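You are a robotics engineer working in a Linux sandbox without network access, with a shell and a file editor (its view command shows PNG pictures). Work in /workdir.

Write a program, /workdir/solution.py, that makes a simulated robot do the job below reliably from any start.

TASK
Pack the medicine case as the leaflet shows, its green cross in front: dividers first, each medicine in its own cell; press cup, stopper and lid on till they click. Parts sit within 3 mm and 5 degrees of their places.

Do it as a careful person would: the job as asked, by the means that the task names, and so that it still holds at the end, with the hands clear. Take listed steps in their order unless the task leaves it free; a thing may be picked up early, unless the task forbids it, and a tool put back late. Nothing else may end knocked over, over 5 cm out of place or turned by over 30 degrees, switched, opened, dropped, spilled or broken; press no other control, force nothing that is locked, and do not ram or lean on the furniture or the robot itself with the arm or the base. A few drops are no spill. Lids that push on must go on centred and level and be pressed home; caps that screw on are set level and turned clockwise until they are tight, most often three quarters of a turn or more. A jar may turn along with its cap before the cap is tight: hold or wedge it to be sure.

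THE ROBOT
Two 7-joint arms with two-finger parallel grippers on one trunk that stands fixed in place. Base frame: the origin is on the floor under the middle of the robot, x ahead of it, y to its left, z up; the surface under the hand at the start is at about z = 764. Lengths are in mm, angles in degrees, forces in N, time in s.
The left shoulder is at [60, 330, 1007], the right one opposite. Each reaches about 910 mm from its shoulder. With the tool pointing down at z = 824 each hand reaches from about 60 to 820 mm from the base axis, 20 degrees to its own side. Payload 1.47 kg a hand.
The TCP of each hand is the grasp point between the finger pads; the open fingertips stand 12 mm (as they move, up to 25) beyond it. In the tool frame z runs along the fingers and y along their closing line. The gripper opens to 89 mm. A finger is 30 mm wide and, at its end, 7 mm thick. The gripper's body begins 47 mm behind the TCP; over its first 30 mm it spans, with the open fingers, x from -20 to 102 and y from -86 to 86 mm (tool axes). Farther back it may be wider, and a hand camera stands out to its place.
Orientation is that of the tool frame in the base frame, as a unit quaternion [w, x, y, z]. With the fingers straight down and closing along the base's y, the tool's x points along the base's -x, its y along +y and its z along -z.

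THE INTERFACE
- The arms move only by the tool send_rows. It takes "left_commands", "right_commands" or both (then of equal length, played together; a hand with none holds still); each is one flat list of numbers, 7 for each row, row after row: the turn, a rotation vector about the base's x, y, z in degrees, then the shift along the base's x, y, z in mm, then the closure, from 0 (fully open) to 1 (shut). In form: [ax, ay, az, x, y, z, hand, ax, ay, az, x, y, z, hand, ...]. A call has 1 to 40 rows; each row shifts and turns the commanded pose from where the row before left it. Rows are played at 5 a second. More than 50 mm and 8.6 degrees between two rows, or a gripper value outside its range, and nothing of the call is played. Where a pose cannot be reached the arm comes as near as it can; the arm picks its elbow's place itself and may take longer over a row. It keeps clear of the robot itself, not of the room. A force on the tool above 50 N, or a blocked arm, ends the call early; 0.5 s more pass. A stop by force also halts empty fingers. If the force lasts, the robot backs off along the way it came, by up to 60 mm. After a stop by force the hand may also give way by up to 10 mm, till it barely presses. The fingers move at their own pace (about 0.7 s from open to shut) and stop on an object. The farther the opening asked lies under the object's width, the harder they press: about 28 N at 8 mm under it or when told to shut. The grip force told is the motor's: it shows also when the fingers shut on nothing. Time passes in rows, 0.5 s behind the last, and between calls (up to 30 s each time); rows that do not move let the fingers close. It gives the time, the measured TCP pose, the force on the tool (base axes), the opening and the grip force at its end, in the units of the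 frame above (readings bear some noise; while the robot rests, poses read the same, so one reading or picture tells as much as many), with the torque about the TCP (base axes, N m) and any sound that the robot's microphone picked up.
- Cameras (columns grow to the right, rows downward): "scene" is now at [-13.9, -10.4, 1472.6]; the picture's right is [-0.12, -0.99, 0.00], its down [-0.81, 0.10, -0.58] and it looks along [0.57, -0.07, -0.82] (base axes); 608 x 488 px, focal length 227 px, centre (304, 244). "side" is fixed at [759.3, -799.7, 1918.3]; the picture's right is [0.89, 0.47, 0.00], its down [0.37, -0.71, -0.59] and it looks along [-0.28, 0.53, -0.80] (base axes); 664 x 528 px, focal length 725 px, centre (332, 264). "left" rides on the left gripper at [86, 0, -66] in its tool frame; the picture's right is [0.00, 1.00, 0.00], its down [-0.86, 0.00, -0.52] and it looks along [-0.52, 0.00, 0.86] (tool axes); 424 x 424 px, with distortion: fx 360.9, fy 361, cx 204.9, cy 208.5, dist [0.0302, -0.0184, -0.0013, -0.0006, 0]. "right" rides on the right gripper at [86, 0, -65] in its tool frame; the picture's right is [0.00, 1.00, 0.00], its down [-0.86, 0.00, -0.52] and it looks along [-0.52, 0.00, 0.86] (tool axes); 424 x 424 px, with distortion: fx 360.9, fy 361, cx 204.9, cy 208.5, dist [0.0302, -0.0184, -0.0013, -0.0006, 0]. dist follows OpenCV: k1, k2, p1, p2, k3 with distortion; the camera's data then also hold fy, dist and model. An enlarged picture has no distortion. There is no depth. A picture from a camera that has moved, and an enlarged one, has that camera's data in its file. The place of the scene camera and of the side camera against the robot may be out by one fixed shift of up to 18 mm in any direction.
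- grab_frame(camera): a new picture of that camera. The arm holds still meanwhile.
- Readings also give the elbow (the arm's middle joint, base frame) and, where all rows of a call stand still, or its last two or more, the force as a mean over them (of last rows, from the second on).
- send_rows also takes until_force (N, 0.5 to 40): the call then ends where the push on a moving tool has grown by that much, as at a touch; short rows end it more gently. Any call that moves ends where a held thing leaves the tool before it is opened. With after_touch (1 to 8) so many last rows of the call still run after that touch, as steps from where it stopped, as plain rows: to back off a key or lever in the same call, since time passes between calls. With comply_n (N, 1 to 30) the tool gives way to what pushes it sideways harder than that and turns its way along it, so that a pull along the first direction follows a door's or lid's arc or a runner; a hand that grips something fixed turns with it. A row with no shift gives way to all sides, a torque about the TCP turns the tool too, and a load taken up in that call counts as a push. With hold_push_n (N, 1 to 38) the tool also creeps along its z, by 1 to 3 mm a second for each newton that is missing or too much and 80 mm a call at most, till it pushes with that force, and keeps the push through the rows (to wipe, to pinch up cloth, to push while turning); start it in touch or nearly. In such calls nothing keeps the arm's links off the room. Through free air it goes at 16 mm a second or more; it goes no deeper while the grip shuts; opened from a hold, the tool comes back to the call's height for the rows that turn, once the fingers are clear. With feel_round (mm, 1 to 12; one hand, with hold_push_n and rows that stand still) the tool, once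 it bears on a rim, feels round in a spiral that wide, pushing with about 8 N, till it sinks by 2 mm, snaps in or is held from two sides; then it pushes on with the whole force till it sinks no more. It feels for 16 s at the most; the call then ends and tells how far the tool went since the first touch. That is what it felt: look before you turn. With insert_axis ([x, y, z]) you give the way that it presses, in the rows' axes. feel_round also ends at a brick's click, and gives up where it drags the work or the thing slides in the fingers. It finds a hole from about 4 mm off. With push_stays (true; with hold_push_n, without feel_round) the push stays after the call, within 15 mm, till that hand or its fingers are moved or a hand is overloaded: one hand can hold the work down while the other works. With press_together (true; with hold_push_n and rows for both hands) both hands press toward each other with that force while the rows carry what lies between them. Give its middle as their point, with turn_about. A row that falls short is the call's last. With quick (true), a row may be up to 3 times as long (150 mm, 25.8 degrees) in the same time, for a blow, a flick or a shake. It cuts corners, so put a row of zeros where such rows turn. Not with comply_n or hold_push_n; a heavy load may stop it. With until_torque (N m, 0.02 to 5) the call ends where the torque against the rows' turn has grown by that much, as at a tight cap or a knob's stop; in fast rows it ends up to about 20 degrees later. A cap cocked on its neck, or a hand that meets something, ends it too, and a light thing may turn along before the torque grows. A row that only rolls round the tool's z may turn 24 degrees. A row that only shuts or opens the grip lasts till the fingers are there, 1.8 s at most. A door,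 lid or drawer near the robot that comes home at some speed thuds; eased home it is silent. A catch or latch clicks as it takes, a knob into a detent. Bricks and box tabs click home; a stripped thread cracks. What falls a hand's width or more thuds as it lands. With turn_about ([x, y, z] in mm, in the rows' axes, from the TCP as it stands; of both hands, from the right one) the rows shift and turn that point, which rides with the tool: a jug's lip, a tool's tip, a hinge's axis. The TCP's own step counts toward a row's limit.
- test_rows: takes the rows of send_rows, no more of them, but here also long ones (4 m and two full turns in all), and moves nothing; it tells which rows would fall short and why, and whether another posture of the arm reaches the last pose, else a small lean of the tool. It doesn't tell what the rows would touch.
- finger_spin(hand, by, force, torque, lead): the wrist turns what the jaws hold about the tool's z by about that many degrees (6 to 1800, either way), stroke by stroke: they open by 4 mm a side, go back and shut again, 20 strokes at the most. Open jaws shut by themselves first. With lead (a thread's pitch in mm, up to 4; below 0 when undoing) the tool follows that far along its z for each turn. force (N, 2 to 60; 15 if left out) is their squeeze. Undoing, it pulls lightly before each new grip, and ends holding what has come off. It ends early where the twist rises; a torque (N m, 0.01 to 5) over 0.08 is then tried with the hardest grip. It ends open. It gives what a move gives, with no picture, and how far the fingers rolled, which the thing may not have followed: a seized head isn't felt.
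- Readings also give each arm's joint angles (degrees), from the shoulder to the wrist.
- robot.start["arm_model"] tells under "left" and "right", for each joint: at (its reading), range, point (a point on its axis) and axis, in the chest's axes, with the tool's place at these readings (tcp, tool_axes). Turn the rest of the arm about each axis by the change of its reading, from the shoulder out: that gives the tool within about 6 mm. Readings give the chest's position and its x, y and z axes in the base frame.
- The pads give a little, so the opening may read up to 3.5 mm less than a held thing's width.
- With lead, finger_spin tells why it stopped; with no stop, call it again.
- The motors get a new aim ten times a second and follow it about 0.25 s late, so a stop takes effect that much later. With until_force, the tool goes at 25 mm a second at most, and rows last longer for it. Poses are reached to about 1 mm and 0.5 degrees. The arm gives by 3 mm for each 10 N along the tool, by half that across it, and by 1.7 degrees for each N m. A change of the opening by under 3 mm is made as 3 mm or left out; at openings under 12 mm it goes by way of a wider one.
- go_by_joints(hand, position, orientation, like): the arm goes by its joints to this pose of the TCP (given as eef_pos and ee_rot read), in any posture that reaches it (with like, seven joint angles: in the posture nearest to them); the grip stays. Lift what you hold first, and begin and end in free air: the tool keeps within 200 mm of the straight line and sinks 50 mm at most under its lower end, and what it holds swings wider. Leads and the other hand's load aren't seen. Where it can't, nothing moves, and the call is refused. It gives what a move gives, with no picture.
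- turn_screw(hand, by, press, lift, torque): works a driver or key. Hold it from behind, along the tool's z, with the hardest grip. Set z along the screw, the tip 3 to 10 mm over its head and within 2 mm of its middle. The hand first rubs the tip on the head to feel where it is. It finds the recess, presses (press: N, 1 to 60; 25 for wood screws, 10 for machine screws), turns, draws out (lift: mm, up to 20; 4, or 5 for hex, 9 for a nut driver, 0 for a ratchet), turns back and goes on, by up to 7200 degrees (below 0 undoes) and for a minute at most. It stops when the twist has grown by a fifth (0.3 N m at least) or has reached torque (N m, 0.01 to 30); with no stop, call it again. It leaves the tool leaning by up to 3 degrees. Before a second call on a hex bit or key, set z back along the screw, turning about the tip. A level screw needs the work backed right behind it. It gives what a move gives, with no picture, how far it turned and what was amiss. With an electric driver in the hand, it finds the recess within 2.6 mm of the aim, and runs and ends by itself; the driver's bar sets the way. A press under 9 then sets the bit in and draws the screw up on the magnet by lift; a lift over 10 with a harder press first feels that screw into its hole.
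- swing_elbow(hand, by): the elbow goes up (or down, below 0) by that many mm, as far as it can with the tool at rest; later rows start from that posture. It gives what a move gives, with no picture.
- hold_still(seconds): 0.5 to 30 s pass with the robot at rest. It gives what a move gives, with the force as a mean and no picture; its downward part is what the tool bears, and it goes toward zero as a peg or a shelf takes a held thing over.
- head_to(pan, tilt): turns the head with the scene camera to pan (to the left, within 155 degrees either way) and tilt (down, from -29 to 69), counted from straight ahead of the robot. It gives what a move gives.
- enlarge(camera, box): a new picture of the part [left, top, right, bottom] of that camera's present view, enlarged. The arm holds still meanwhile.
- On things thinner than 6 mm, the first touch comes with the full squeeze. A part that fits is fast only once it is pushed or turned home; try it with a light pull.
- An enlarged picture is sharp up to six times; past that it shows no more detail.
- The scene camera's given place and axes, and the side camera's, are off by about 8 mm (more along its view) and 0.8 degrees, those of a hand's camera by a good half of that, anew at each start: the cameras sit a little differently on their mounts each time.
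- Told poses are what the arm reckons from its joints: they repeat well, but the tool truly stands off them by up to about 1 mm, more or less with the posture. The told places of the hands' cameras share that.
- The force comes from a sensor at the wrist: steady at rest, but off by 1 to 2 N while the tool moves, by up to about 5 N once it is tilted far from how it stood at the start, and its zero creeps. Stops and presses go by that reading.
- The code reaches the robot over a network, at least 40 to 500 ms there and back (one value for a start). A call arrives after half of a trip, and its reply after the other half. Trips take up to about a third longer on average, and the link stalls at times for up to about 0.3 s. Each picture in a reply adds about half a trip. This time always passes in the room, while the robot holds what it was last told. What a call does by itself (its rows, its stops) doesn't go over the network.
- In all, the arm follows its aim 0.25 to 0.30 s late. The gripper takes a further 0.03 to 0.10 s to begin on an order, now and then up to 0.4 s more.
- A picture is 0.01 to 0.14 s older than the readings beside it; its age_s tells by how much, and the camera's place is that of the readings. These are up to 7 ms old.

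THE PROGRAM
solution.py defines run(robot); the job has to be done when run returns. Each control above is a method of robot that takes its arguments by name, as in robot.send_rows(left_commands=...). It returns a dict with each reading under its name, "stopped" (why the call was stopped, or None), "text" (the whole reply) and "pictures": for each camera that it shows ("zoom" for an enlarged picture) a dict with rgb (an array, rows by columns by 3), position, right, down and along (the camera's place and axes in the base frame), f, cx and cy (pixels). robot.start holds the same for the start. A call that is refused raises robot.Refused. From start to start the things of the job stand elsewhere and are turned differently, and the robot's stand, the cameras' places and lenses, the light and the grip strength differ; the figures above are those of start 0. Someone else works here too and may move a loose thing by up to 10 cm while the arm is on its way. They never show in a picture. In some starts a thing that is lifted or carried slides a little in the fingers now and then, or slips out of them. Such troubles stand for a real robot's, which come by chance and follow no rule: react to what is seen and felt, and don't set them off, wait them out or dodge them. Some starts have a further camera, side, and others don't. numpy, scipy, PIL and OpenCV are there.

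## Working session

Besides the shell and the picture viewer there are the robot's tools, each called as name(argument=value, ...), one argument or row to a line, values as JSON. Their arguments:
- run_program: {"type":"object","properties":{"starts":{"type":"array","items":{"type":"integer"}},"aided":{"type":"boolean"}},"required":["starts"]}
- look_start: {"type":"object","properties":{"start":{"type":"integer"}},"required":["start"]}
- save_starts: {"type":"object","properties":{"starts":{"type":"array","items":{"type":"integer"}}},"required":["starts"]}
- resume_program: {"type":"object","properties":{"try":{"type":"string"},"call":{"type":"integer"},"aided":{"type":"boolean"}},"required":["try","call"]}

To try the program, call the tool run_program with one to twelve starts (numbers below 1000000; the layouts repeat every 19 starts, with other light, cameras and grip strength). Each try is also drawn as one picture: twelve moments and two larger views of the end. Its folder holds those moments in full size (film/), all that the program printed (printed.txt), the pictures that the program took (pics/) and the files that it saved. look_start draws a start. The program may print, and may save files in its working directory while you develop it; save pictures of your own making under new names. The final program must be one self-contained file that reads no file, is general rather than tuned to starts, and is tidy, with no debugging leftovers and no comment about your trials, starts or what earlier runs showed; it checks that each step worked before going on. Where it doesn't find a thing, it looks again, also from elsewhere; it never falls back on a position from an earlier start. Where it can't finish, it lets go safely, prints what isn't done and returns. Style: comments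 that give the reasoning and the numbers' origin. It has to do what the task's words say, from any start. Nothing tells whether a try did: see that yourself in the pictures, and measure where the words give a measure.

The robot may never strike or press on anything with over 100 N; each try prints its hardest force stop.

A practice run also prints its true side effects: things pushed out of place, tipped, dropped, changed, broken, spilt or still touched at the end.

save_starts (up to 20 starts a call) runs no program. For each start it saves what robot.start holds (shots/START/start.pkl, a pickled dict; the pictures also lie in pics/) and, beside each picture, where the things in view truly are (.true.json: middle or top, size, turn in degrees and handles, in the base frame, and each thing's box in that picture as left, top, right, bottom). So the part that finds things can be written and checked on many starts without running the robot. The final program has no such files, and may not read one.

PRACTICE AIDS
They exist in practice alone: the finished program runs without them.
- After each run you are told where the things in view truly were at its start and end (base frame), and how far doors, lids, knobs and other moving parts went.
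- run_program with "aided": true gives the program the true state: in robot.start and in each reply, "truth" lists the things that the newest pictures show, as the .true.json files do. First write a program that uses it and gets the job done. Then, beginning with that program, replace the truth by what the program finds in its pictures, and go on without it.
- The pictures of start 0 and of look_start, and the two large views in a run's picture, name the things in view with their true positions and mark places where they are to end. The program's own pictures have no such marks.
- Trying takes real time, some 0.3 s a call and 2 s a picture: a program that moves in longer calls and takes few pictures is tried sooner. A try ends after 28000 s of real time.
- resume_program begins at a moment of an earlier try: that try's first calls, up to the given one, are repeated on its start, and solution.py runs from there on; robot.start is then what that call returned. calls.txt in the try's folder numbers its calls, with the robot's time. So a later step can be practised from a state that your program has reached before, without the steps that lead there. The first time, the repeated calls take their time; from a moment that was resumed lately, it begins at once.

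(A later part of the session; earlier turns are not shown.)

```bash
cd /workdir && cat build.sh && wc -l src/*.py && ls && cat src/a_head.py src/b_shapes.py
```

```text
#!/bin/sh
cd /workdir && cat src/[a-h]_*.py src/z_harness.py "$@" > solution.py && python3 -m py_compile solution.py && wc -l solution.py
    82 src/a_head.py
   166 src/b_shapes.py
   264 src/c_vision.py
   221 src/d_arm.py
   163 src/e_parts.py
   208 src/f_find.py
   420 src/g_cell.py
   590 src/h_job.py
    37 src/z_chaos.py
    49 src/z_harness.py
  2200 total
__pycache__
build.sh
collect.py
devlib.py
dv.py
ed.py
log.txt
off.py
pics
rec.py
runs
sheet.py
shots
solution.py
src
src_v1
src_v2
start0
t1.py
t10.py
t11.py
t12.py
t13.py
t14.py
t15.py
t16.py
t17.py
t18.py
t19.py
t2.py
t20.py
t21.py
t3.py
t30.py
t31.py
t32.py
t33.py
t34.py
t35.py
t36.py
t37.py
t38.py
t39.py
t39_0.pkl
t39_1.pkl
t39b.py
t4.py
t40.py
t41.py
t41_0.pkl
t41_1.pkl
t41b.py
t42.py
t43.py
t44.py
t45.py
t5.py
t6.py
t7.py
t8.py
t9.py
tr.py
v
vt.py
"""Packs the medicine case: dividers, back row, stopper and cup, front row, lid.

Every part has a small solid model. A part is found by its colour, and measured by fitting the
model's edges to pictures from the hand cameras, which are first calibrated on the case itself.
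Each part is measured where it stands, again in the fingers just above its place, and once more
after it is let go; whatever is not as it should be is picked up and placed anew.

Lengths are in mm, angles in degrees, forces in N. A pose is a 4 x 4 matrix.
"""
import collections
import contextlib
import functools
import itertools
import math

import cv2
import numpy as np
from scipy.optimize import least_squares
from scipy.spatial import ConvexHull
from scipy.spatial.transform import Rotation

X, Y, Z = np.eye(3)


class Trouble(Exception):
    """A step did not go as it should; the caller looks at the scene again and decides."""


# ------------------------------------------------------------------------------------ poses

def unit(v):
    return v / np.maximum(np.linalg.norm(v, axis=-1, keepdims=True), 1e-9)


def turn(axis, degrees):
    return Rotation.from_rotvec(np.asarray(axis, float) * degrees, degrees=True).as_matrix()


def turn_vector(R):
    return Rotation.from_matrix(R).as_rotvec(degrees=True)


def angle_between(a, b):
    return math.degrees(math.acos(np.clip(unit(a) @ unit(b), -1, 1)))


def pose(p=(0, 0, 0), R=np.eye(3)):
    T = np.eye(4)
    T[:3, :3], T[:3, 3] = R, p
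    return T


def inverse(T):
    return pose(-T[:3, :3].T @ T[:3, 3], T[:3, :3].T)


def apply(T, points):
    return np.asarray(points, float) @ T[:3, :3].T + T[:3, 3]


def shifted(T, by):
    return pose(T[:3, 3] + by, T[:3, :3])


def nudged(T, step):
    """T shifted by step[:3] and turned about its own origin by step[3:], in the base's axes."""
    return pose(T[:3, 3] + step[:3], turn(step[3:], 1) @ T[:3, :3])


def difference(T, start):
    """The step for which nudged(start, step) is T."""
    return np.r_[T[:3, 3] - start[:3, 3], turn_vector(T[:3, :3] @ start[:3, :3].T)]


def heading(v):
    return math.degrees(math.atan2(v[1], v[0]))


def pointing_down(yaw, lean=0.0):
    """Tool axes with the camera on the side `yaw` and the fingers leaning toward that side."""
    return turn(Z, yaw) @ turn(Y, -lean) @ np.diag([1.0, -1.0, -1.0])


# ----------------------------------------------------------------------------- solid models

class Solid:
    """The convex hull of some points, kept as planes (normal, offset) and as edge samples."""

    def __init__(self, points, colour=None):
        self.points, self.colour = np.array(points, float), colour
        self.hull = ConvexHull(self.points)
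        self.planes = np.unique(self.hull.equations.round(5), axis=0)
        self.low, self.high = self.points.min(0), self.points.max(0)
        self.middle = (self.low + self.high) / 2
        self.radius = np.linalg.norm(self.points - self.middle, axis=1).max()

    def distance(self, points):
        """Distance from the surface, below 0 inside; on the safe side near corners."""
        return (points @ self.planes[:, :3].T + self.planes[:, 3]).max(-1)

    def hides(self, eye, points, shrink):
        """Whether the solid, made smaller by `shrink`, lies between the eye and each point."""
        at_eye = self.planes[:, :3] @ eye + self.planes[:, 3] + shrink
        slope = (points - eye) @ self.planes[:, :3].T
        crossing = -at_eye / np.where(np.abs(slope) < 1e-9, 1e-9, slope)
        enters = np.where(slope < 0, crossing, 0).max(1)
        leaves = np.where(slope >= 0, crossing, 1).min(1)
        return np.maximum(enters, 0) < np.minimum(leaves, 1)

    def edge_samples(self, spacing):
        """Rows of (point, direction, normal of one face, normal of the other)."""
        normals, rows = self.hull.equations[:, :3], []
        for face, (corners, others) in enumerate(zip(self.hull.simplices, self.hull.neighbors)):
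            for k, other in enumerate(others):
                if other > face and normals[face] @ normals[other] < 0.9999:
                    a, b = self.points[np.delete(corners, k)]
                    count = max(1, round(np.linalg.norm(b - a) / spacing))
                    rows += [np.r_[a + (b - a) * (i + 0.5) / count, unit(b - a),
                                   normals[face], normals[other]] for i in range(count)]
        return np.array(rows).reshape(-1, 4, 3)

    def surface(self, spacing):
        """Points all over the surface, about `spacing` apart, the corners among them."""
        points = []
        for a, b, c in self.points[self.hull.simplices]:
            n = math.ceil(np.linalg.norm([a - b, b - c, c - a], axis=1).max() / spacing)
            points += [(i * a + j * b + (n - i - j) * c) / n
                       for i in range(n + 1) for j in range(n + 1 - i)]
        points = np.vstack([self.points, points])
        return points[np.unique(np.rint(points / spacing * 1.2), axis=0, return_index=True)[1]]


class Pipe(Solid):
    """A solid of revolution that is open at its top (`up` = 1) or foot (-1): one more edge."""

    def __init__(self, solid, bore, up):
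        super().__init__(solid.points, solid.colour)
        self.bore, self.up = bore, up * Z

    def edge_samples(self, spacing):
        around = np.linspace(0, 2 * math.pi, round(2 * math.pi * self.bore / spacing), endpoint=False)
        mouth = self.up * (self.points @ self.up).max()
        rim = [[mouth + self.bore * r, np.cross(Z, r), self.up, unit(self.up - 0.6 * r)]
               for r in np.c_[np.cos(around), np.sin(around), 0 * around]]
        return np.vstack([super().edge_samples(spacing), rim])


def box(x, y, z, colour=None):
    """A box; each extent is a (from, to) pair, or a size about zero."""
    spans = [s if isinstance(s, tuple) else (-s / 2, s / 2) for s in (x, y, z)]
    return Solid(list(itertools.product(*spans)), colour)


def bevelled(x, y, z, bevel, colour):
    """A box as above, with its edges bevelled."""
    plain = box(x, y, z)
    inward = bevel * np.sign(plain.middle - plain.points)
    return Solid(np.vstack([plain.points + inward * (1 - axis) for axis in (X, Y, Z)]), colour)


def frame(length_x, length_y, wall, z, colour):
    """The four walls of a rectangle with these outer lengths."""
    x, y = length_x / 2, length_y / 2
    return [box((-x, wall - x), length_y, z, colour), box((x - wall, x), length_y, z, colour),
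            box(length_x - 2 * wall, (-y, wall - y), z, colour),
            box(length_x - 2 * wall, (y - wall, y), z, colour)]


def lathe(colour, *profile, sides=40):
    """A solid of revolution about z, from its (radius, height) points."""
    around = np.arange(sides) * 2 * math.pi / sides
    return Solid([(r * math.cos(a), r * math.sin(a), z) for r, z in profile for a in around], colour)


def plate(*outline):
    """A piece of a divider, 3 mm thick in the y-z plane, from its (y, z) corners."""
    return Solid([(x, y, z) for y, z in outline for x in (-1.5, 1.5)], "teal")


class Shape:
    """A part's model: convex solids, with the origin under the middle of its foot."""

    def __init__(self, *solids, spacing=2.5):
        self.solids, self.spacing = solids, spacing
        self.points = np.vstack([s.points for s in solids])
        self.middle = (self.points.min(0) + self.points.max(0)) / 2
        self.radius = np.linalg.norm(self.points - self.middle, axis=1).max()

    def surface(self):
        return np.vstack([s.surface(8) for s in self.solids])

    def samples(self):
        """The solids' edge samples, and the colour that goes with each."""
        samples = [s.edge_samples(self.spacing) for s in self.solids]
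        colours = np.concatenate([[s.colour] * len(e) for s, e in zip(self.solids, samples)])
        samples = np.vstack(samples)
        # Where two solids meet flush there is no edge to see: of the four quarters round a
        # square edge, an even number is then filled.
        p, _, a, b = samples.transpose(1, 0, 2)
        filled = sum(self.distance(p + 0.2 * (i * a + j * b)) < 0 for i in (-1, 1) for j in (-1, 1))
        real = (np.abs((a * b).sum(1)) > 0.1) | (filled % 2 == 1)
        return samples[real], colours[real]

    def distance(self, points):
        return np.min([s.distance(points) for s in self.solids], axis=0)

    def edges(self, eye):
        """Creases and outlines that face the eye: point, direction, way out, outline's colour."""
        samples, colours = self.samples
        p, along, a, b = samples.transpose(1, 0, 2)
        sight = unit(eye - p)
        faces_a, faces_b = (a * sight).sum(1) > 0, (b * sight).sum(1) > 0
        outline = faces_a != faces_b
        keep = outline | (faces_a & faces_b & ((a * b).sum(1) < 0.9))
        return p[keep], along[keep], unit(a + b)[keep], np.where(outline, colours, None)[keep]


# A thing is a pair (shape, pose).

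def hidden(eye, points, things, shrink):
    """Which of the points lie behind one of the things, each made smaller by `shrink`."""
    behind = np.zeros(len(points), bool)
    for shape, T in things:
        start, local = apply(inverse(T), eye), apply(inverse(T), points)
        sight = unit(local - start)
        for solid in shape.solids:
            to_middle = solid.middle - start
            near = to_middle @ to_middle - (sight @ to_middle) ** 2 < (solid.radius + 3) ** 2
            near &= ~behind
            if near.any():
                behind[near] = solid.hides(start, local[near], shrink)
    return behind


def clearance(points, things, enough):
    """The least distance of the points from the things, or `enough` if it is more."""
    low, high = points.min(0), points.max(0)
    for shape, T in things:
        middle = apply(T, shape.middle)
        if np.linalg.norm(middle - np.clip(middle, low, high)) < shape.radius + enough:
            local = apply(inverse(T), points)
            for solid in shape.solids:
                near = local[((local > solid.low - enough) & (local < solid.high + enough)).all(1)]
                if len(near):
                    enough = min(enough, solid.distance(near).min())
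    return enough
```

```bash
cd /workdir && cat src/c_vision.py
```

```text
# ------------------------------------------------------------------------------------ seeing

# Middle and spread of the hue, least and most saturation and most brightness of the parts'
# colours, measured against the case's white. The wood has hue 25 to 31 and saturation under 0.52.
COLOURS = {"brown": (12, 13, 0.3, 2, 0.45), "orange": (23, 11, 0.64, 2, 9),
           "yellow": (46, 9, 0.55, 2, 9), "green": (122, 28, 0.25, 2, 9),
           "teal": (172, 14, 0.28, 2, 9), "blue": (219, 15, 0.3, 2, 9),
           "purple": (276, 24, 0.25, 2, 9), "pink": (341, 17, 0.27, 0.54, 9),
           "red": (1, 11, 0.53, 2, 9), "wood": (28, 8, 0.32, 0.6, 9)}


class Camera:
    """What is learnt about one camera: its seat on its mount, its carrier's error, its white."""

    def __init__(self, name):
        self.name, self.seat, self.offset = name, np.eye(4), np.eye(4)
        self.white = np.float32([200, 195, 185])        # warm white, until the case has been seen


class View:
    """One undistorted picture with its camera's pose, and the (shape, pose) of the grippers."""

    def __init__(self, picture, camera, grippers=()):
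        self.camera, self.grippers = camera, list(grippers)
        self.error = np.eye(4)      # of the arm in this posture, if the picture shows it
        self.rgb = picture["rgb"].astype(np.float32)
        axes = np.array([picture["right"], picture["down"], picture["along"]]).T
        self.told = pose(picture["position"], Rotation.from_matrix(axes).as_matrix())
        self.f, self.centre = picture["f"], np.array([picture["cx"], picture["cy"]]) - 0.5
        self.size = np.array(self.rgb.shape[1::-1])
        # In logarithms an edge is as strong in shade as in light.
        self.log = cv2.GaussianBlur(np.log(self.rgb + 14), (0, 0), 0.8)
        self.masks = {}

    @property
    def pose(self):
        return self.error @ self.camera.offset @ self.told @ self.camera.seat

    @property
    def eye(self):
        return self.pose[:3, 3]

    def project(self, points, camera_pose=None):
        q = apply(inverse(self.pose if camera_pose is None else camera_pose), points)
        return self.centre + self.f * q[..., :2] / np.maximum(q[..., 2:], 1)

    def on_level(self, pixels, z):
        """Where the rays through these pixels meet the height z."""
        pixels = np.asarray(pixels, float)
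        rays = np.c_[(pixels - self.centre) / self.f, np.ones(len(pixels))] @ self.pose[:3, :3].T
        return self.eye + rays * (z - self.eye[2]) / np.minimum(rays[:, 2:], -0.01)

    def pixels_per_mm(self, point):
        return self.f / max(apply(inverse(self.pose), point)[2], 1)

    def contains(self, pixels, border=0):
        return ((pixels >= border) & (pixels <= self.size - 1 - border)).all(-1)

    def mask(self, colour):
        """From 0 to 1 for each pixel: how surely it has this colour."""
        if colour not in self.masks:
            rgb = cv2.GaussianBlur(self.rgb + 1, (0, 0), 1.0) / self.camera.white
            hue, saturation, value = cv2.split(cv2.cvtColor(rgb, cv2.COLOR_RGB2HSV))
            if colour == "white":       # the tablecloth is pale too, but 8 % short of green
                pinkness = (rgb[..., 0] + rgb[..., 2]) / 2 / rgb[..., 1] - 1
                tests = [(0.04 - np.abs(pinkness)) / 0.025, (0.22 - saturation) / 0.06,
                         (value - 0.35) / 0.1]
            else:
                middle, spread, dull, vivid, brightest = COLOURS[colour]
                tests = [(spread - np.abs((hue - middle + 180) % 360 - 180)) / 4,
                         (saturation - dull) / 0.08, (vivid - saturation) / 0.08,
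                         (brightest - value) / 0.08, (value - 0.1) / 0.05]
            self.masks[colour] = np.clip(0.5 + np.min(tests, axis=0), 0, 1)
        return self.masks[colour]

    def silhouette(self, things):
        image = np.zeros(self.rgb.shape[:2], np.uint8)
        for shape, T in things:
            paint(image, self.project, shape, T)
        return image


def paint(image, project, shape, T):
    for solid in shape.solids:
        corners = np.clip(project(apply(T, solid.points)), -9000, 9000)
        cv2.fillConvexPoly(image, cv2.convexHull((corners * 8).astype(np.int32)), 1, shift=3)


def sample(image, pixels):
    pixels = pixels.astype(np.float32)
    return cv2.remap(image, pixels[..., 0], pixels[..., 1], cv2.INTER_LINEAR,
                     borderMode=cv2.BORDER_REPLICATE)


def smooth_rows(rows, sigma):
    return cv2.GaussianBlur(rows, (2 * math.ceil(3 * sigma) + 1, 1), sigma,
                            borderType=cv2.BORDER_REPLICATE)


class Traces:
    """A model's visible edges in one view, and what the picture holds along a line across each.

    `strength[i, k]` tells how much the picture looks like an edge at `offsets[k]` pixels from the
    i-th edge point; `slopes[i]` how far that point moves across its edge as the pose is nudged.
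    """

    def __init__(self, view, shape, T, others, reach):
        self.view, self.scale = view, view.pixels_per_mm(apply(T, shape.middle))
        local, along, outward, colours = shape.edges(apply(inverse(T), view.eye))
        points = apply(T, local)
        pixels = view.project(points)
        tangents = view.project(apply(T, local + along)) - pixels
        keep = view.contains(pixels, 3) & (np.linalg.norm(tangents, axis=1) > 0.15 * self.scale)
        keep[keep] = ~hidden(view.eye, points[keep], [(shape, T)], 0.25)
        keep[keep] = ~hidden(view.eye, points[keep], list(others) + view.grippers, -0.7)
        self.local, self.points, self.pixels = local[keep], points[keep], pixels[keep]
        self.count, self.colours = int(keep.sum()), colours[keep]
        if not self.count:
            return
        tangents = unit(tangents[keep])
        normals = tangents[:, ::-1] * [1, -1]
        out = view.project(self.points + outward[keep] @ T[:3, :3].T) - self.pixels
        self.normals = normals * np.where((normals * out).sum(1) < 0, -1, 1)[:, None]
        self.half = int(reach * self.scale) + 6
        self.offsets = np.arange(-self.half, self.half + 1)
        self.line = self.pixels[:, None] + self.offsets[:, None] * self.normals[:, None]
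        span = float(np.clip(0.5 * self.scale, 0.8, 2.5))    # averaging along the edge, for grain
        profile = sum(sample(view.log, self.line + k * span * tangents[:, None])
                      for k in (-1, 0, 1)) / 3
        self.gradient = np.linalg.norm(np.gradient(profile, axis=1), axis=2)
        # Wood grain and shading are soft slopes: only what stands out from its flanks counts.
        crisp = self.gradient - cv2.erode(self.gradient, np.ones((1, 7), np.uint8))
        self.strength = (crisp / (crisp + 0.03)).astype(np.float32)
        about = apply(T, shape.middle)
        moves = [np.broadcast_to(axis, self.points.shape) for axis in (X, Y, Z)]
        moves += [np.cross(axis, self.points - about) * math.pi / 180 for axis in (X, Y, Z)]
        self.slopes = np.array([((view.project(self.points + 0.1 * m) - self.pixels)
                                 * self.normals).sum(1) * 10 for m in moves]).T

    def colour_steps(self, width):
        """High where the part's colour lies just inside an outline and not just outside it."""
        steps = np.zeros_like(self.strength)
        width = max(2, round(width * self.scale))
        kernel = np.r_[np.ones(width), 0, -np.ones(width)].astype(np.float32)[None] / width
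        for colour in set(self.colours) - {None}:
            rows = self.colours == colour
            steps[rows] = cv2.filter2D(sample(self.view.mask(colour), self.line[rows]), -1, kernel,
                                       borderType=cv2.BORDER_REPLICATE)
        return steps

    def nearest_edges(self, within):
        """For each point the offset (px) of the best edge about `within` mm of it, and its worth."""
        g = self.gradient
        peaks = np.zeros(g.shape, bool)
        peaks[:, 1:-1] = (g[:, 1:-1] >= g[:, :-2]) & (g[:, 1:-1] > g[:, 2:])
        nearness = np.exp(-0.5 * (self.offsets / max(within * self.scale, 0.9)) ** 2)
        worth = peaks * self.strength * nearness
        rows, k = np.arange(self.count), np.clip(worth.argmax(1), 1, len(self.offsets) - 2)
        left, top, right = g[rows, k - 1], g[rows, k], g[rows, k + 1]
        fraction = np.clip((right - left) / (2 * (2 * top - left - right) + 1e-9), -0.5, 0.5)
        return self.offsets[k] + fraction, worth[rows, k]


def moved(shape, T, step):
    """T shifted by step[:3] and turned by step[3:] about the shape's middle."""
    about = apply(T, shape.middle)
    return nudged(pose(about), step) @ pose(-about) @ T


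def fit(shape, T, views, freedom, others=(), search=True):
    """The pose near T at which the model's edges lie best on the pictures' edges, and how well.

    The columns of `freedom` (6 x n) are the steps by which T may be wrong. They are searched at
    random, ever more narrowly, for the best sum of edge and colour evidence; least squares on the
    nearest edges then finishes. The quality is the mean edge strength at the model's edges.
    """
    random, start = np.random.default_rng(0), T
    to_free = np.linalg.pinv(freedom)
    span = np.linalg.norm(freedom[:3], axis=0) + np.linalg.norm(freedom[3:], axis=0) * shape.radius / 80
    widest = span.max()

    def traces(reach):
        found = [Traces(view, shape, T, others, reach) for view in views]
        return [t for t in found if t.count > 5]

    def drift():
        return to_free @ np.r_[apply(T, shape.middle) - apply(start, shape.middle),
                               difference(T, start)[3:]]

    reach = widest
    while search and reach > 0.9:
        seen = traces(1.6 * reach)
        if not seen:
            return T, 0.0
        best, spread = np.zeros(len(span)), np.minimum(1, reach / span)
        for narrowing in (1, 0.5, 0.25):
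            blur = max(reach * narrowing / 7, 0.2)
            tries = best + random.uniform(-1, 1, (700, len(span))) * spread * narrowing
            tries[0] = best
            score = -0.01 * ((tries + drift()) ** 2).sum(1)
            for t in seen:
                rows = np.arange(0, t.count, 1 + t.count // 220)
                width = max(blur * t.scale, 0.6)
                edges = cv2.dilate(t.strength, np.ones((1, 2 * int(width) + 1), np.uint8))
                evidence = smooth_rows(edges, width) + t.colour_steps(4 * blur)
                k = np.rint(tries @ (t.slopes[rows] @ freedom).T).astype(int) + t.half
                score += evidence[rows, np.clip(k, 0, 2 * t.half)].mean(1) / len(seen)
            best = tries[score.argmax()]
        T = moved(shape, T, freedom @ best)
        reach *= 0.45
    for within in (0.9, 0.6, 0.4, 0.3):
        seen = traces(3 * within)
        if not seen:
            return T, 0.0
        A, b = [np.eye(len(span))], [-drift()]
        for t in seen:
            offset, worth = t.nearest_edges(within)
            weight = np.sqrt(worth) / max(0.4 * t.scale, 0.7)
            A.append(t.slopes @ freedom * weight[:, None])
            b.append(offset * weight)
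        T = moved(shape, T, freedom @ np.linalg.lstsq(np.vstack(A), np.concatenate(b), rcond=None)[0])
    seen = traces(1)
    worth = [t.nearest_edges(0.4)[1] for t in seen]
    return T, float(np.concatenate(worth).mean()) if seen else 0.0


def free(shift, rise, tilt, yaw):
    """Freedom for `fit`, in the base's axes; what is given as 0 is held fixed."""
    steps = np.diag([shift, shift, rise, tilt, tilt, yaw]).astype(float)
    return steps[:, steps.any(0)]


def calibrate(shape, views, poses):
    """Sets the cameras' seats and offsets from views of one fixed thing, and returns its pose.

    `poses` are the fits in the single views, which disagree as long as the seats are wrong. The
    unknowns are scaled by how wrong each may be, after the interface: a seat by 4 mm and 0.5
    degrees, an arm by 1 mm, each told pose by a little more; the thing stands level.
    """
    cameras, seen = list(dict.fromkeys(view.camera for view in views)), []
    for view, T in zip(views, poses):
        t = Traces(view, shape, T, (), 1)
        offset, worth = t.nearest_edges(0.4)
        seen.append((t.local, t.pixels + offset[:, None] * t.normals, t.normals, np.sqrt(worth) * 0.7))
    scale = np.array([[30, 30, 30, 0.1, 0.1, 3]] + [[4, 4, 4, 0.5, 0.5, 0.5], [1, 1, 1, 0, 0, 0]] * len(cameras)
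                     + [[0.4, 0.4, 0.4, 0.1, 0.1, 0.1]] * len(views))
    start = pose(np.mean([T[:3, 3] for T in poses], axis=0), turn(Z, heading(poses[0][:3, 0])))

    def adopt(unknowns):
        steps = iter(unknowns.reshape(-1, 6) * scale)
        T = nudged(start, next(steps))
        for camera in cameras:
            camera.seat, camera.offset = nudged(np.eye(4), next(steps)), nudged(np.eye(4), next(steps))
        return T, steps

    def misfit(unknowns):
        (T, errors), rows = adopt(unknowns), [unknowns]
        for view, error, (local, pixels, normals, weight) in zip(views, errors, seen):
            expected = view.project(apply(T, local), nudged(view.pose, error))
            rows.append(((expected - pixels) * normals).sum(1) * weight)
        return np.concatenate(rows)

    return adopt(least_squares(misfit, np.zeros(scale.size)).x)[0]
```

```bash
cd /workdir && cat src/d_arm.py src/e_parts.py
```

```text
# ------------------------------------------------------------------------------------- arms

FULL_OPENING = 88.9
ROW_SHIFT, ROW_TURN, MOST_ROWS = 45.0, 8.0, 40      # a little under the interface's limits
CAMERA_AT = np.array([86.0, 0.0, -66.0])            # in the tool frame, as the interface tells
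CAMERA_ALONG = np.array([-0.518, 0.0, 0.855])
WRIST_BEHIND, WRIST_ASIDE = 247.0, 76.0             # from the TCP to joint 6, from arm_model
LONGEST_REACH = 636.0                               # shoulder to joint 6; 649 is fully stretched
JOINT_MARGIN = np.array([20, 10, 20, 8, 40, 10, 20])    # the arm picks its own elbow: leave room


def fingertip(opening):
    """How far the fingertips stand beyond the TCP; they swing on links 55 mm long."""
    return math.sqrt(55 ** 2 - (opening / 2 - 9) ** 2) - 30


@functools.lru_cache(maxsize=None)
def gripper(opening):
    """The gripper in the tool frame: its fingers, the whole of it, and points all over it."""
    y, tip = opening / 2, fingertip(opening)
    pads, links = [], []
    for s in (-1, 1):
        pads += [box(31, (s * y, s * (y + 6.5)), (tip - 39, tip)),
                 box(16, (s * (y + 6.5), s * (y + 12.5)), (tip - 40, tip - 7.5))]
        knee = (52 + 0.4 * opening, -39 - 0.34 * opening)
        outline = [(13.5, y + 4.5, tip - 40), (13.5, y + 17.5, tip - 40), (6, y + 12.5, tip - 22),
                   (7, knee[0], knee[1] + 6), (7, knee[0], knee[1] - 8), (15, 20, -75), (15, 50, -85)]
        links += [Solid([(t * a, s * b, c) for a, b, c in outline for t in (-1, 1)])]
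    body = [Solid([(s * x, t * 50, z) for x, z in ((20, -47), (33, -150))
                   for s in (-1, 1) for t in (-1, 1)]),
            Solid([(x, s * 15, z) for x, z in ((68, -52), (88, -47), (103, -66), (103, -92), (30, -90),
                                               (30, -150)) for s in (-1, 1)]),     # camera, bracket
            box((-57, -30), 50, (-118, -80)),
            lathe(None, (41, -260), (41, -150), sides=12)]
    points = ([s.surface(4.5) for s in pads] + [s.surface(8) for s in links]
              + [s.surface(13) for s in body])
    return Shape(*pads, *links), Shape(*pads, *links, *body), np.vstack(points)


def capsule(a, b, radius):
    corners = unit(np.array([d for d in itertools.product((-1, 0, 1), repeat=3) if any(d)], float))
    return Solid(np.vstack([a + radius * corners, b + radius * corners]))


class Link:
    """The robot, with its latest readings and the sounds heard so far."""

    def __init__(self, robot):
        self.robot, self.readings, self.sounds = robot, dict(robot.start), []

    def call(self, control, **arguments):
        try:
            reply = getattr(self.robot, control)(**arguments)
        except self.robot.Refused as refusal:
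            raise Trouble(f"{control} was refused: {refusal}") from None
        self.readings.update(reply)
        if reply.get("heard"):
            self.sounds.append(str(reply["heard"]))
        return reply


class Arm:
    """One arm. Rows are steps from the commanded pose, so that pose is tracked in `aim`.

    `held` is None, or the part that the fingers have in the `hold`; `in_hand` is that part's pose
    in the tool frame.
    """

    def __init__(self, link, name):
        self.link, self.name, self.camera = link, name, Camera(name)
        self.side = 1 if name == "left" else -1
        start = link.robot.start
        self.model = {k: np.array(v) for k, v in start["arm_model"][name].items()}
        self.chest = pose(start["chest position"], np.array(start["chest axes"]).T)
        self.shoulder = apply(self.chest, self.model["point"][0])
        self.aim, self.asked = self.pose, self.opening
        self.held = self.hold = self.in_hand = None

    def reading(self, what):
        return np.array(self.link.readings[f"{self.name}_{what}"], float)

    @property
    def pose(self):
        w, x, y, z = self.reading("ee_rot")
        told = pose(self.reading("eef_pos"), Rotation.from_quat([x, y, z, w]).as_matrix())
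        return self.camera.offset @ told

    @property
    def opening(self):
        return float(self.reading("gripper_width"))

    @property
    def force(self):
        return self.reading("wrist_force")

    def grips(self, hold):
        """The pads give by up to 3.5 mm, and the motor pushes only against something."""
        return (max(hold.width - 4.3, 0.4) < self.opening < hold.width + 2
                and self.reading("gripper_force") > 2)

    def forward(self, joints):
        """The tool's pose at these joint angles, and each joint's axis and a point on it."""
        T, axes, points = self.chest, [], []
        turns = Rotation.from_rotvec(self.model["axis"] * (joints - self.model["at"])[:, None],
                                     degrees=True).as_matrix()
        for R, axis, point in zip(turns, self.model["axis"], self.model["point"]):
            axes.append(T[:3, :3] @ axis)
            points.append(apply(T, point))
            T = T @ pose(point - R @ point, R)
        tool = T @ pose(self.model["tcp"], self.model["tool_axes"].T)
        return tool, np.array(axes), np.array(points)

    def bones(self, joints):
        """The shoulder, the elbow, the two wrist joints and the gripper's root."""
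        tool, _, points = self.forward(joints)
        return np.vstack([points[[1, 3, 5]], apply(tool, [[0, 0, -WRIST_BEHIND], [0, 0, -150]])])

    def body(self, joints=None):
        """The whole arm as the other arm's obstacle: its links are some 100 mm thick."""
        joints = self.reading("joint angles") if joints is None else joints
        bones = self.bones(joints)
        hand = Solid(apply(self.forward(joints)[0], box((-85, 130), 230, (-150, 50)).points))
        links = [capsule(a, b, 85) for a, b in zip(bones, bones[1:])]
        return Shape(hand, *links), np.eye(4)

    def stretch(self, T):
        """The least distance from the shoulder to the wrist with which the tool can be at T."""
        d = T[:3, 3] - WRIST_BEHIND * T[:3, 2] - self.shoulder
        along = d @ T[:3, 2]
        return math.hypot(along, math.sqrt(max(d @ d - along ** 2, 0)) - WRIST_ASIDE)

    def posture(self, T, margin=1.0):
        """Joint angles for T with the elbow straight up; None if they are near their limits."""
        if not 140 + 35 * margin < self.stretch(T) < LONGEST_REACH + 10 * (1 - margin):
            return None
        d = T[:3, 3] - WRIST_BEHIND * T[:3, 2] - self.shoulder
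        joints = np.array([-self.side * heading(d), 15, 0, 100, 0, 65, 0.0])
        free = [0, 1, 3, 4, 5, 6]
        for count in range(30):
            tool, axes, points = self.forward(joints)
            if count == 0:      # begin with joint 7 on the right side of its circle
                x = T[:3, 0] - T[:3, 2] * (T[:3, 0] @ tool[:3, 2]) / max(T[:3, 2] @ tool[:3, 2], 0.3)
                joints[6] = math.degrees(math.atan2(np.cross(tool[:3, 0], x) @ axes[6],
                                                    tool[:3, 0] @ x))
                continue
            error = difference(T, tool) * [1, 1, 1, 4, 4, 4]    # a degree counts as 4 mm
            if np.abs(error).max() < 0.3:
                joints[6] = (joints[6] + 180) % 360 - 180
                low, high = self.model["range"].T
                room = np.minimum(joints - low, high - joints)
                return joints if (room > margin * JOINT_MARGIN).all() else None
            J = np.c_[np.cross(axes, tool[:3, 3] - points) * math.pi / 180, 4 * axes][free].T
            step = np.linalg.solve(J.T @ J + 0.02 * np.eye(6), J.T @ error)
            joints[free] += step * min(1, 25 / np.abs(step).max())
            joints[3] = max(joints[3], 26)      # keep the elbow bent the usual way
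        return None

    def strain(self, T, joints):
        """A cost for working in this posture: stretched, folded, wound up or with a straight wrist,
        or with the camera on the side from which the other hand has to watch."""
        return (max(0, self.stretch(T) - 570) / 60 + max(0, joints[3] - 145) / 8 + (joints[6] / 150) ** 4
                + max(0, 25 - abs(joints[5])) / 8 + 0.6 * max(0, -self.side * T[1, 0]))

    def way(self, start, end, T):
        """The (pose, joints) for each row of an even move between two postures; it ends at T."""
        length = np.linalg.norm(T[:3, 3] - self.forward(start)[0][:3, 3])
        pace = 22 if self.held else 35      # mm a row: a load is carried more gently
        count = math.ceil(max(length / pace, np.abs(end - start).max() / 7, 0.001))
        return [(self.forward(q)[0], q) for q in np.linspace(start, end, count + 1)[1:-1]] + [(T, end)]

    def rows_through(self, poses, step):
        closure = float(np.clip(1 - self.asked / FULL_OPENING, 0, 1))
        told, rows = inverse(self.camera.offset) @ np.array([self.aim, *poses]), []
        for A, B in zip(told, told[1:]):
            d = difference(B, A)
            count = max(1, math.ceil(max(np.linalg.norm(d[:3]) / step, np.linalg.norm(d[3:]) / ROW_TURN)))
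            # The robot takes shifts to 0.1 mm. Rounding the points, not the steps, loses nothing.
            points = np.linspace(A[:3, 3], B[:3, 3], count + 1).round(1)
            rows += [[*(d[3:] / count).tolist(), *shift, closure] for shift in np.diff(points, axis=0).tolist()]
        return rows

    def ended_early(self, reply):
        """Why the robot cut a move short, if it did. It then commands the pose that it got to."""
        why = reply["stopped"] or next((text for key, text in reply.items() if "out of reach" in key), "")
        if why:
            self.aim = self.pose
        return str(why)

    def move(self, *poses, step=ROW_SHIFT, touch=None, **options):
        """Goes straight through the poses; with `touch` (N), True if that force ended the move."""
        rows = self.rows_through(poses, step)
        if touch:
            options["until_force"] = float(touch)
        for first in range(0, len(rows), MOST_ROWS):
            options[f"{self.name}_commands"] = sum(rows[first:first + MOST_ROWS], [])
            if why := self.ended_early(self.link.call("send_rows", **options)):
                if touch and "as much as was asked" in why:
                    return True
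                raise Trouble(f"the {self.name} arm stopped: {why}")
        self.aim = poses[-1]
        return False

    def open_to(self, width):
        self.asked = min(width, FULL_OPENING)
        self.move(self.aim)

    def go_by_joints(self, T, joints):
        """Goes to T in about this posture; False if the robot refuses that."""
        told = inverse(self.camera.offset) @ T
        x, y, z, w = Rotation.from_matrix(told[:3, :3]).as_quat()
        try:
            reply = self.link.call("go_by_joints", hand=self.name, position=told[:3, 3].tolist(),
                                   orientation=[w, x, y, z], like=joints.tolist())
        except Trouble:
            return False
        if why := self.ended_early(reply):
            raise Trouble(f"the {self.name} arm stopped: {why}")
        self.aim = T
        return True


# -------------------------------------------------------------------------------- the parts
# All sizes were measured in the hand cameras' pictures. The case's frame has its origin under the
# middle of its foot, x away from the green cross and y to the left, as the leaflet shows it.

FLOOR, RIM = 4.0, 40.0              # heights in the case
ROW, PITCH = 27.25, 50.75           # the cells' middles: x is +-ROW, and PITCH apart along y
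BOARD_STEP = 8.0                    # the case stands on a board this thick, on the table
RACK = 12.0                         # the dividers stand in racks this high

# The table and the board with the blocks that hold the case's corners, in the case's frame.
GROUND = Shape(box(3000, 3000, (-500, -BOARD_STEP)), box((-110, 220), 840, (-BOARD_STEP, 0)),
               box(134, 228, (0, 12)))
BEDROCK = Shape(box(3000, 3000, (-500, -BOARD_STEP - 6)), box((-90, 200), 800, (-500, -6)))  # surely solid
CASE = Shape(box(112, 206, (0.7, 4.7), "white"), *frame(112, 206, 3, (4.7, RIM), "white"), spacing=4)
CROSS = box((-56.1, -56), 16, (12, 28)).surface(2)
LEAFLET = Shape(Solid([(x, y, z) for x, z in ((-96.5, 0), (55, 262), (96.5, 0)) for y in (-210, 210)],
                      "white"), spacing=8)
HANDLE = Shape(bevelled(12, 79, (74, 84), 1.2, "teal"), box(12, (-39, -31), (58.4, 75), "teal"),
               box(12, (31, 39), (58.4, 75), "teal"))
LID = Shape(*HANDLE.solids, *frame(120, 213.6, 3.2, (0, 11.3), "teal"), box(112, 206, (8, 58.4)),
            spacing=4)
LONG_DIVIDER = Shape(
    plate((-96.5, 0), (96.5, 0), (99.5, 3), (99.5, 17), (-99.5, 17), (-99.5, 3)),
    *[plate((a, 17), (b, 17), (b, 34), (a, 34))
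      for a, b in ((-99.5, -52.75), (-48.75, -2), (2, 48.75), (52.75, 99.5))], spacing=3)
SHORT_DIVIDER = Shape(
    plate((-52.5, 17), (52.5, 17), (52.5, 34), (-52.5, 34)),
    *[plate((2 * s, 0), (49.5 * s, 0), (52.5 * s, 3), (52.5 * s, 17), (2 * s, 17)) for s in (-1, 1)])


def rack(reach, length):
    """The wooden blocks on either side of a divider that waits to be packed."""
    return Shape(*[box((2.5 * s, reach * s), length, (0, RACK)) for s in (-1, 1)])


def bottle(colour, radius, shoulder, cap_radius, neck, height, cap_colour=None):
    body = lathe(colour, (radius - 2, 0), (radius, 2), *shoulder, (cap_radius, neck))
    cap = lathe(cap_colour or colour, (cap_radius, neck), (cap_radius, height - 1.5),
                (cap_radius - 1.5, height))
    return Shape(body, cap)


# A way to hold a part: the point between the pads and the tool's axes, in the part's frame; the
# width there; how far the fingertips reach past that point (below 0: they go on by feel, down to
# what the part lies on); how far under the width to close (9 mm gives the full 28 N, card and thin
# plastic get half); how far the tool may be swung about its closing line; and a cost.
Hold = collections.namedtuple("Hold", "point axes width bite squeeze swing cost")


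class Part:
    """A thing to pack. `pose` is where it was last measured, None while that isn't known.

    `kind` tells its symmetry and how it can rest; `marker` is the piece of it that has its colour,
    and `label` how far white counts as its own. `sign` tells points of its print that are reddish
    (1) or bluish (-1), and would be white if it were turned over. `goal` is its place in the case's frame, or
    in that of the part `base`, and `entry` how far above that place it first can touch anything.
    """

    def __init__(self, name, kind, colour, shape, holds, goal, entry=RIM - FLOOR, clicks=False,
                 base=None, marker=None, label=0.75, sign=None, rack=None):
        self.name, self.kind, self.colour, self.shape, self.holds = name, kind, colour, shape, holds
        self.goal, self.entry, self.clicks, self.base = goal, entry, clicks, base
        self.marker, self.label, self.sign, self.rack = marker or shape, label, sign, rack
        step = 15 if kind == "round" else 180
        self.symmetries = np.array([pose(R=turn(Z, yaw)) for yaw in range(0, 360, step)])
        self.pose = self.last_seen = None
        self.sure = 0.0             # how much speaks for its being this way up, not the other
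        self.hunches = []           # poses in which it may well be, if it has been dropped
        self.ruled_out = []         # points at which it has been looked for in vain
        self.tried = []             # tool poses in which it has been taken or set down
        self.packed = self.clicked = self.pressed = self.fell = False

    @property
    def thing(self):
        return self.shape, self.pose

    def grips(self):
        """Each hold with the tool's poses, in the part's frame, at which only the pads touch."""
        grips = []
        for hold in self.holds:
            for swing in range(-hold.swing, hold.swing + 1, 10):
                R = hold.axes @ turn(Y, swing)
                grip = pose(hold.point + R[:, 2] * (hold.bite - fingertip(hold.width)), R)
                fingers = apply(grip, gripper(round(hold.width + 1))[2])
                if clearance(fingers, [(self.shape, np.eye(4))], 1) > 0:
                    grips.append((hold, grip))
        return grips

    def join(self, cap):
        """With the cap clicked on the two are one part, which is known and taken by the cap."""
        below = [Solid(s.points, s.colour) for s in self.shape.solids if s.low[2] < cap.goal[2, 3] - 1]
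        self.marker = Shape(*[Solid(apply(cap.goal, s.points), s.colour) for s in cap.shape.solids])
        self.shape, self.colour, self.label = Shape(*below, *self.marker.solids), cap.colour, 0
        self.holds = [hold._replace(point=apply(cap.goal, hold.point)) for hold in cap.holds[:1]]
        self.sign = None
        self.__dict__.pop("grips", None)
        self.packed, cap.packed, cap.pose = False, True, None


def leaflet_steps():
    """The parts in the leaflet's order."""
    def cell(row, column):
        return pose([row * ROW, (1.5 - column) * PITCH, FLOOR])

    def round_part(name, shape, holds, goal, **more):
        holds = [Hold(Z * z, pointing_down(0), width, bite, squeeze, 180, cost)
                 for cost, (z, width, bite, squeeze) in enumerate(holds)]
        return Part(name, "round", shape.solids[0].colour, shape, holds, goal, **more)

    def carton(name, colour, goal):
        holds = [Hold(Z * z, pointing_down(yaw), width, 9, 4, 180, cost)
                 for cost, z in enumerate((55, 44, 14)) for width, yaw in ((31, 0), (42, 90))]
        # The white band on the wide faces runs from 23.5 to 45 mm: not quite in the middle.
        below_band = np.array([(x, y, 21.2) for x in range(-16, 17, 2) for y in (-15.8, 15.8)])
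        return Part(name, "carton", colour, Shape(box(42, 31, (0, 64), colour)), holds, goal,
                    sign=(1, below_band))

    def divider(name, shape, offsets, end, goal, rack):
        """Held by its faces; if it lies flat, by its edges near one `end`, to be handed over."""
        holds = [Hold(np.array([0, y, 25.5]), pointing_down(90), 3, 8.5, 9, 40, 0) for y in offsets]
        holds += [Hold(np.array([0, y, 17]), np.array([s * Y, s * Z, X]).T, 34, -1.5, 5, 0, 4)
                  for y in (-end, end) for s in (-1, 1)]
        return Part(name, "divider", "teal", shape, holds, goal, label=0, rack=rack)

    tube = round_part("tablet tube", Shape(Pipe(lathe("orange", (16.7, 0), (18, 1.4), (18, 58)), 15.8, 1)),
                      [(49, 36, 9, 4.5), (38, 36, 9, 4.5), (12, 36, 9, 4.5)], cell(1, 2),
                      sign=(1, lathe(None, (18.4, 40), (18.4, 44)).points))   # above its label
    syrup = round_part("syrup", bottle("brown", 20, [(20, 48)], 11.6, 56.5, 74, "white"),
                       [(66, 23.2, 7, 9), (40, 40, 8, 9), (12, 40, 8, 9)], cell(1, 0))
    stopper = round_part("stopper", Shape(lathe("white", (13.5, 0), (15.5, 3), (15.5, 8)),
                                          lathe("white", (18, 8), (18, 18.5), (16.5, 20))),
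                         [(14.5, 36, 5, 9), (17.5, 36, 5, 9), (9, 36, 6, 9)],
                         pose(Z * 50), entry=8, clicks=True, base=tube)
    # To turn it over from upside down, the pads' corners have to reach its rim from the plug's end.
    stopper.holds.append(Hold(Z * 1, pointing_down(0, -125), 36, 7.5, 9, 10, 3))
    return [
        divider("long divider", LONG_DIVIDER, [0], 76, pose([0, 0, FLOOR]), rack(14.5, 140)),
        # A short divider is held beside its middle, where it has to come down on the long one.
        *[divider(f"short divider {k + 1}", SHORT_DIVIDER, [-26.5, 26.5], 33,
                  pose([0, (k - 1) * PITCH, FLOOR], turn(Z, 90)), rack(22.5, 80)) for k in range(3)],
        carton("plasters", "red", cell(1, 3)),
        tube,
        round_part("gauze", Shape(lathe("white", (16, 0), (18, 2), (18, 60), (16, 62))),
                   [(52, 36, 9, 4.5), (40, 36, 9, 4.5), (12, 36, 9, 4.5)], cell(1, 1),
                   sign=(-1, lathe(None, (18.4, 40.3), (18.4, 41.7)).points)),  # its label's stripe
        syrup,
        stopper,
        round_part("cup", Shape(Pipe(lathe("pink", (15.1, 0), (14.65, 19.5)), 13.5, -1)),
                   [(14, 29.6, 5, 4.5), (17.5, 29.5, 5, 4.5), (2.5, 30.1, 5, 4.5)],
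                   pose(Z * 57.2), entry=17, clicks=True, base=syrup, label=0),
        round_part("balm", bottle("green", 20, [(20, 36.5), (19.2, 41.2)], 15, 46, 60),
                   [(54, 30, 6, 9), (32, 40, 8, 9), (10, 40, 8, 9)], cell(-1, 3)),
        round_part("lotion", bottle("purple", 20, [(20, 50)], 11.4, 58, 76),
                   [(68, 22.8, 7, 9), (41, 40, 8, 9), (12, 40, 8, 9)], cell(-1, 2)),
        carton("saline", "yellow", cell(-1, 1)),
        round_part("eye drops", bottle("blue", 17.5, [(17.5, 40)], 8.9, 47.5, 66),
                   [(58, 17.8, 7, 9), (34, 35, 8, 9), (12, 35, 8, 9)], cell(-1, 0)),
        Part("lid", "lid", "teal", LID, [Hold(Z * 79, pointing_down(90), 12, 9, 9, 30, 0),
                                         Hold(Z * 78, pointing_down(0), 79, 8, 9, 30, 2)],
             pose(Z * (RIM - 8)), entry=8, clicks=True, marker=HANDLE, label=0)]
```

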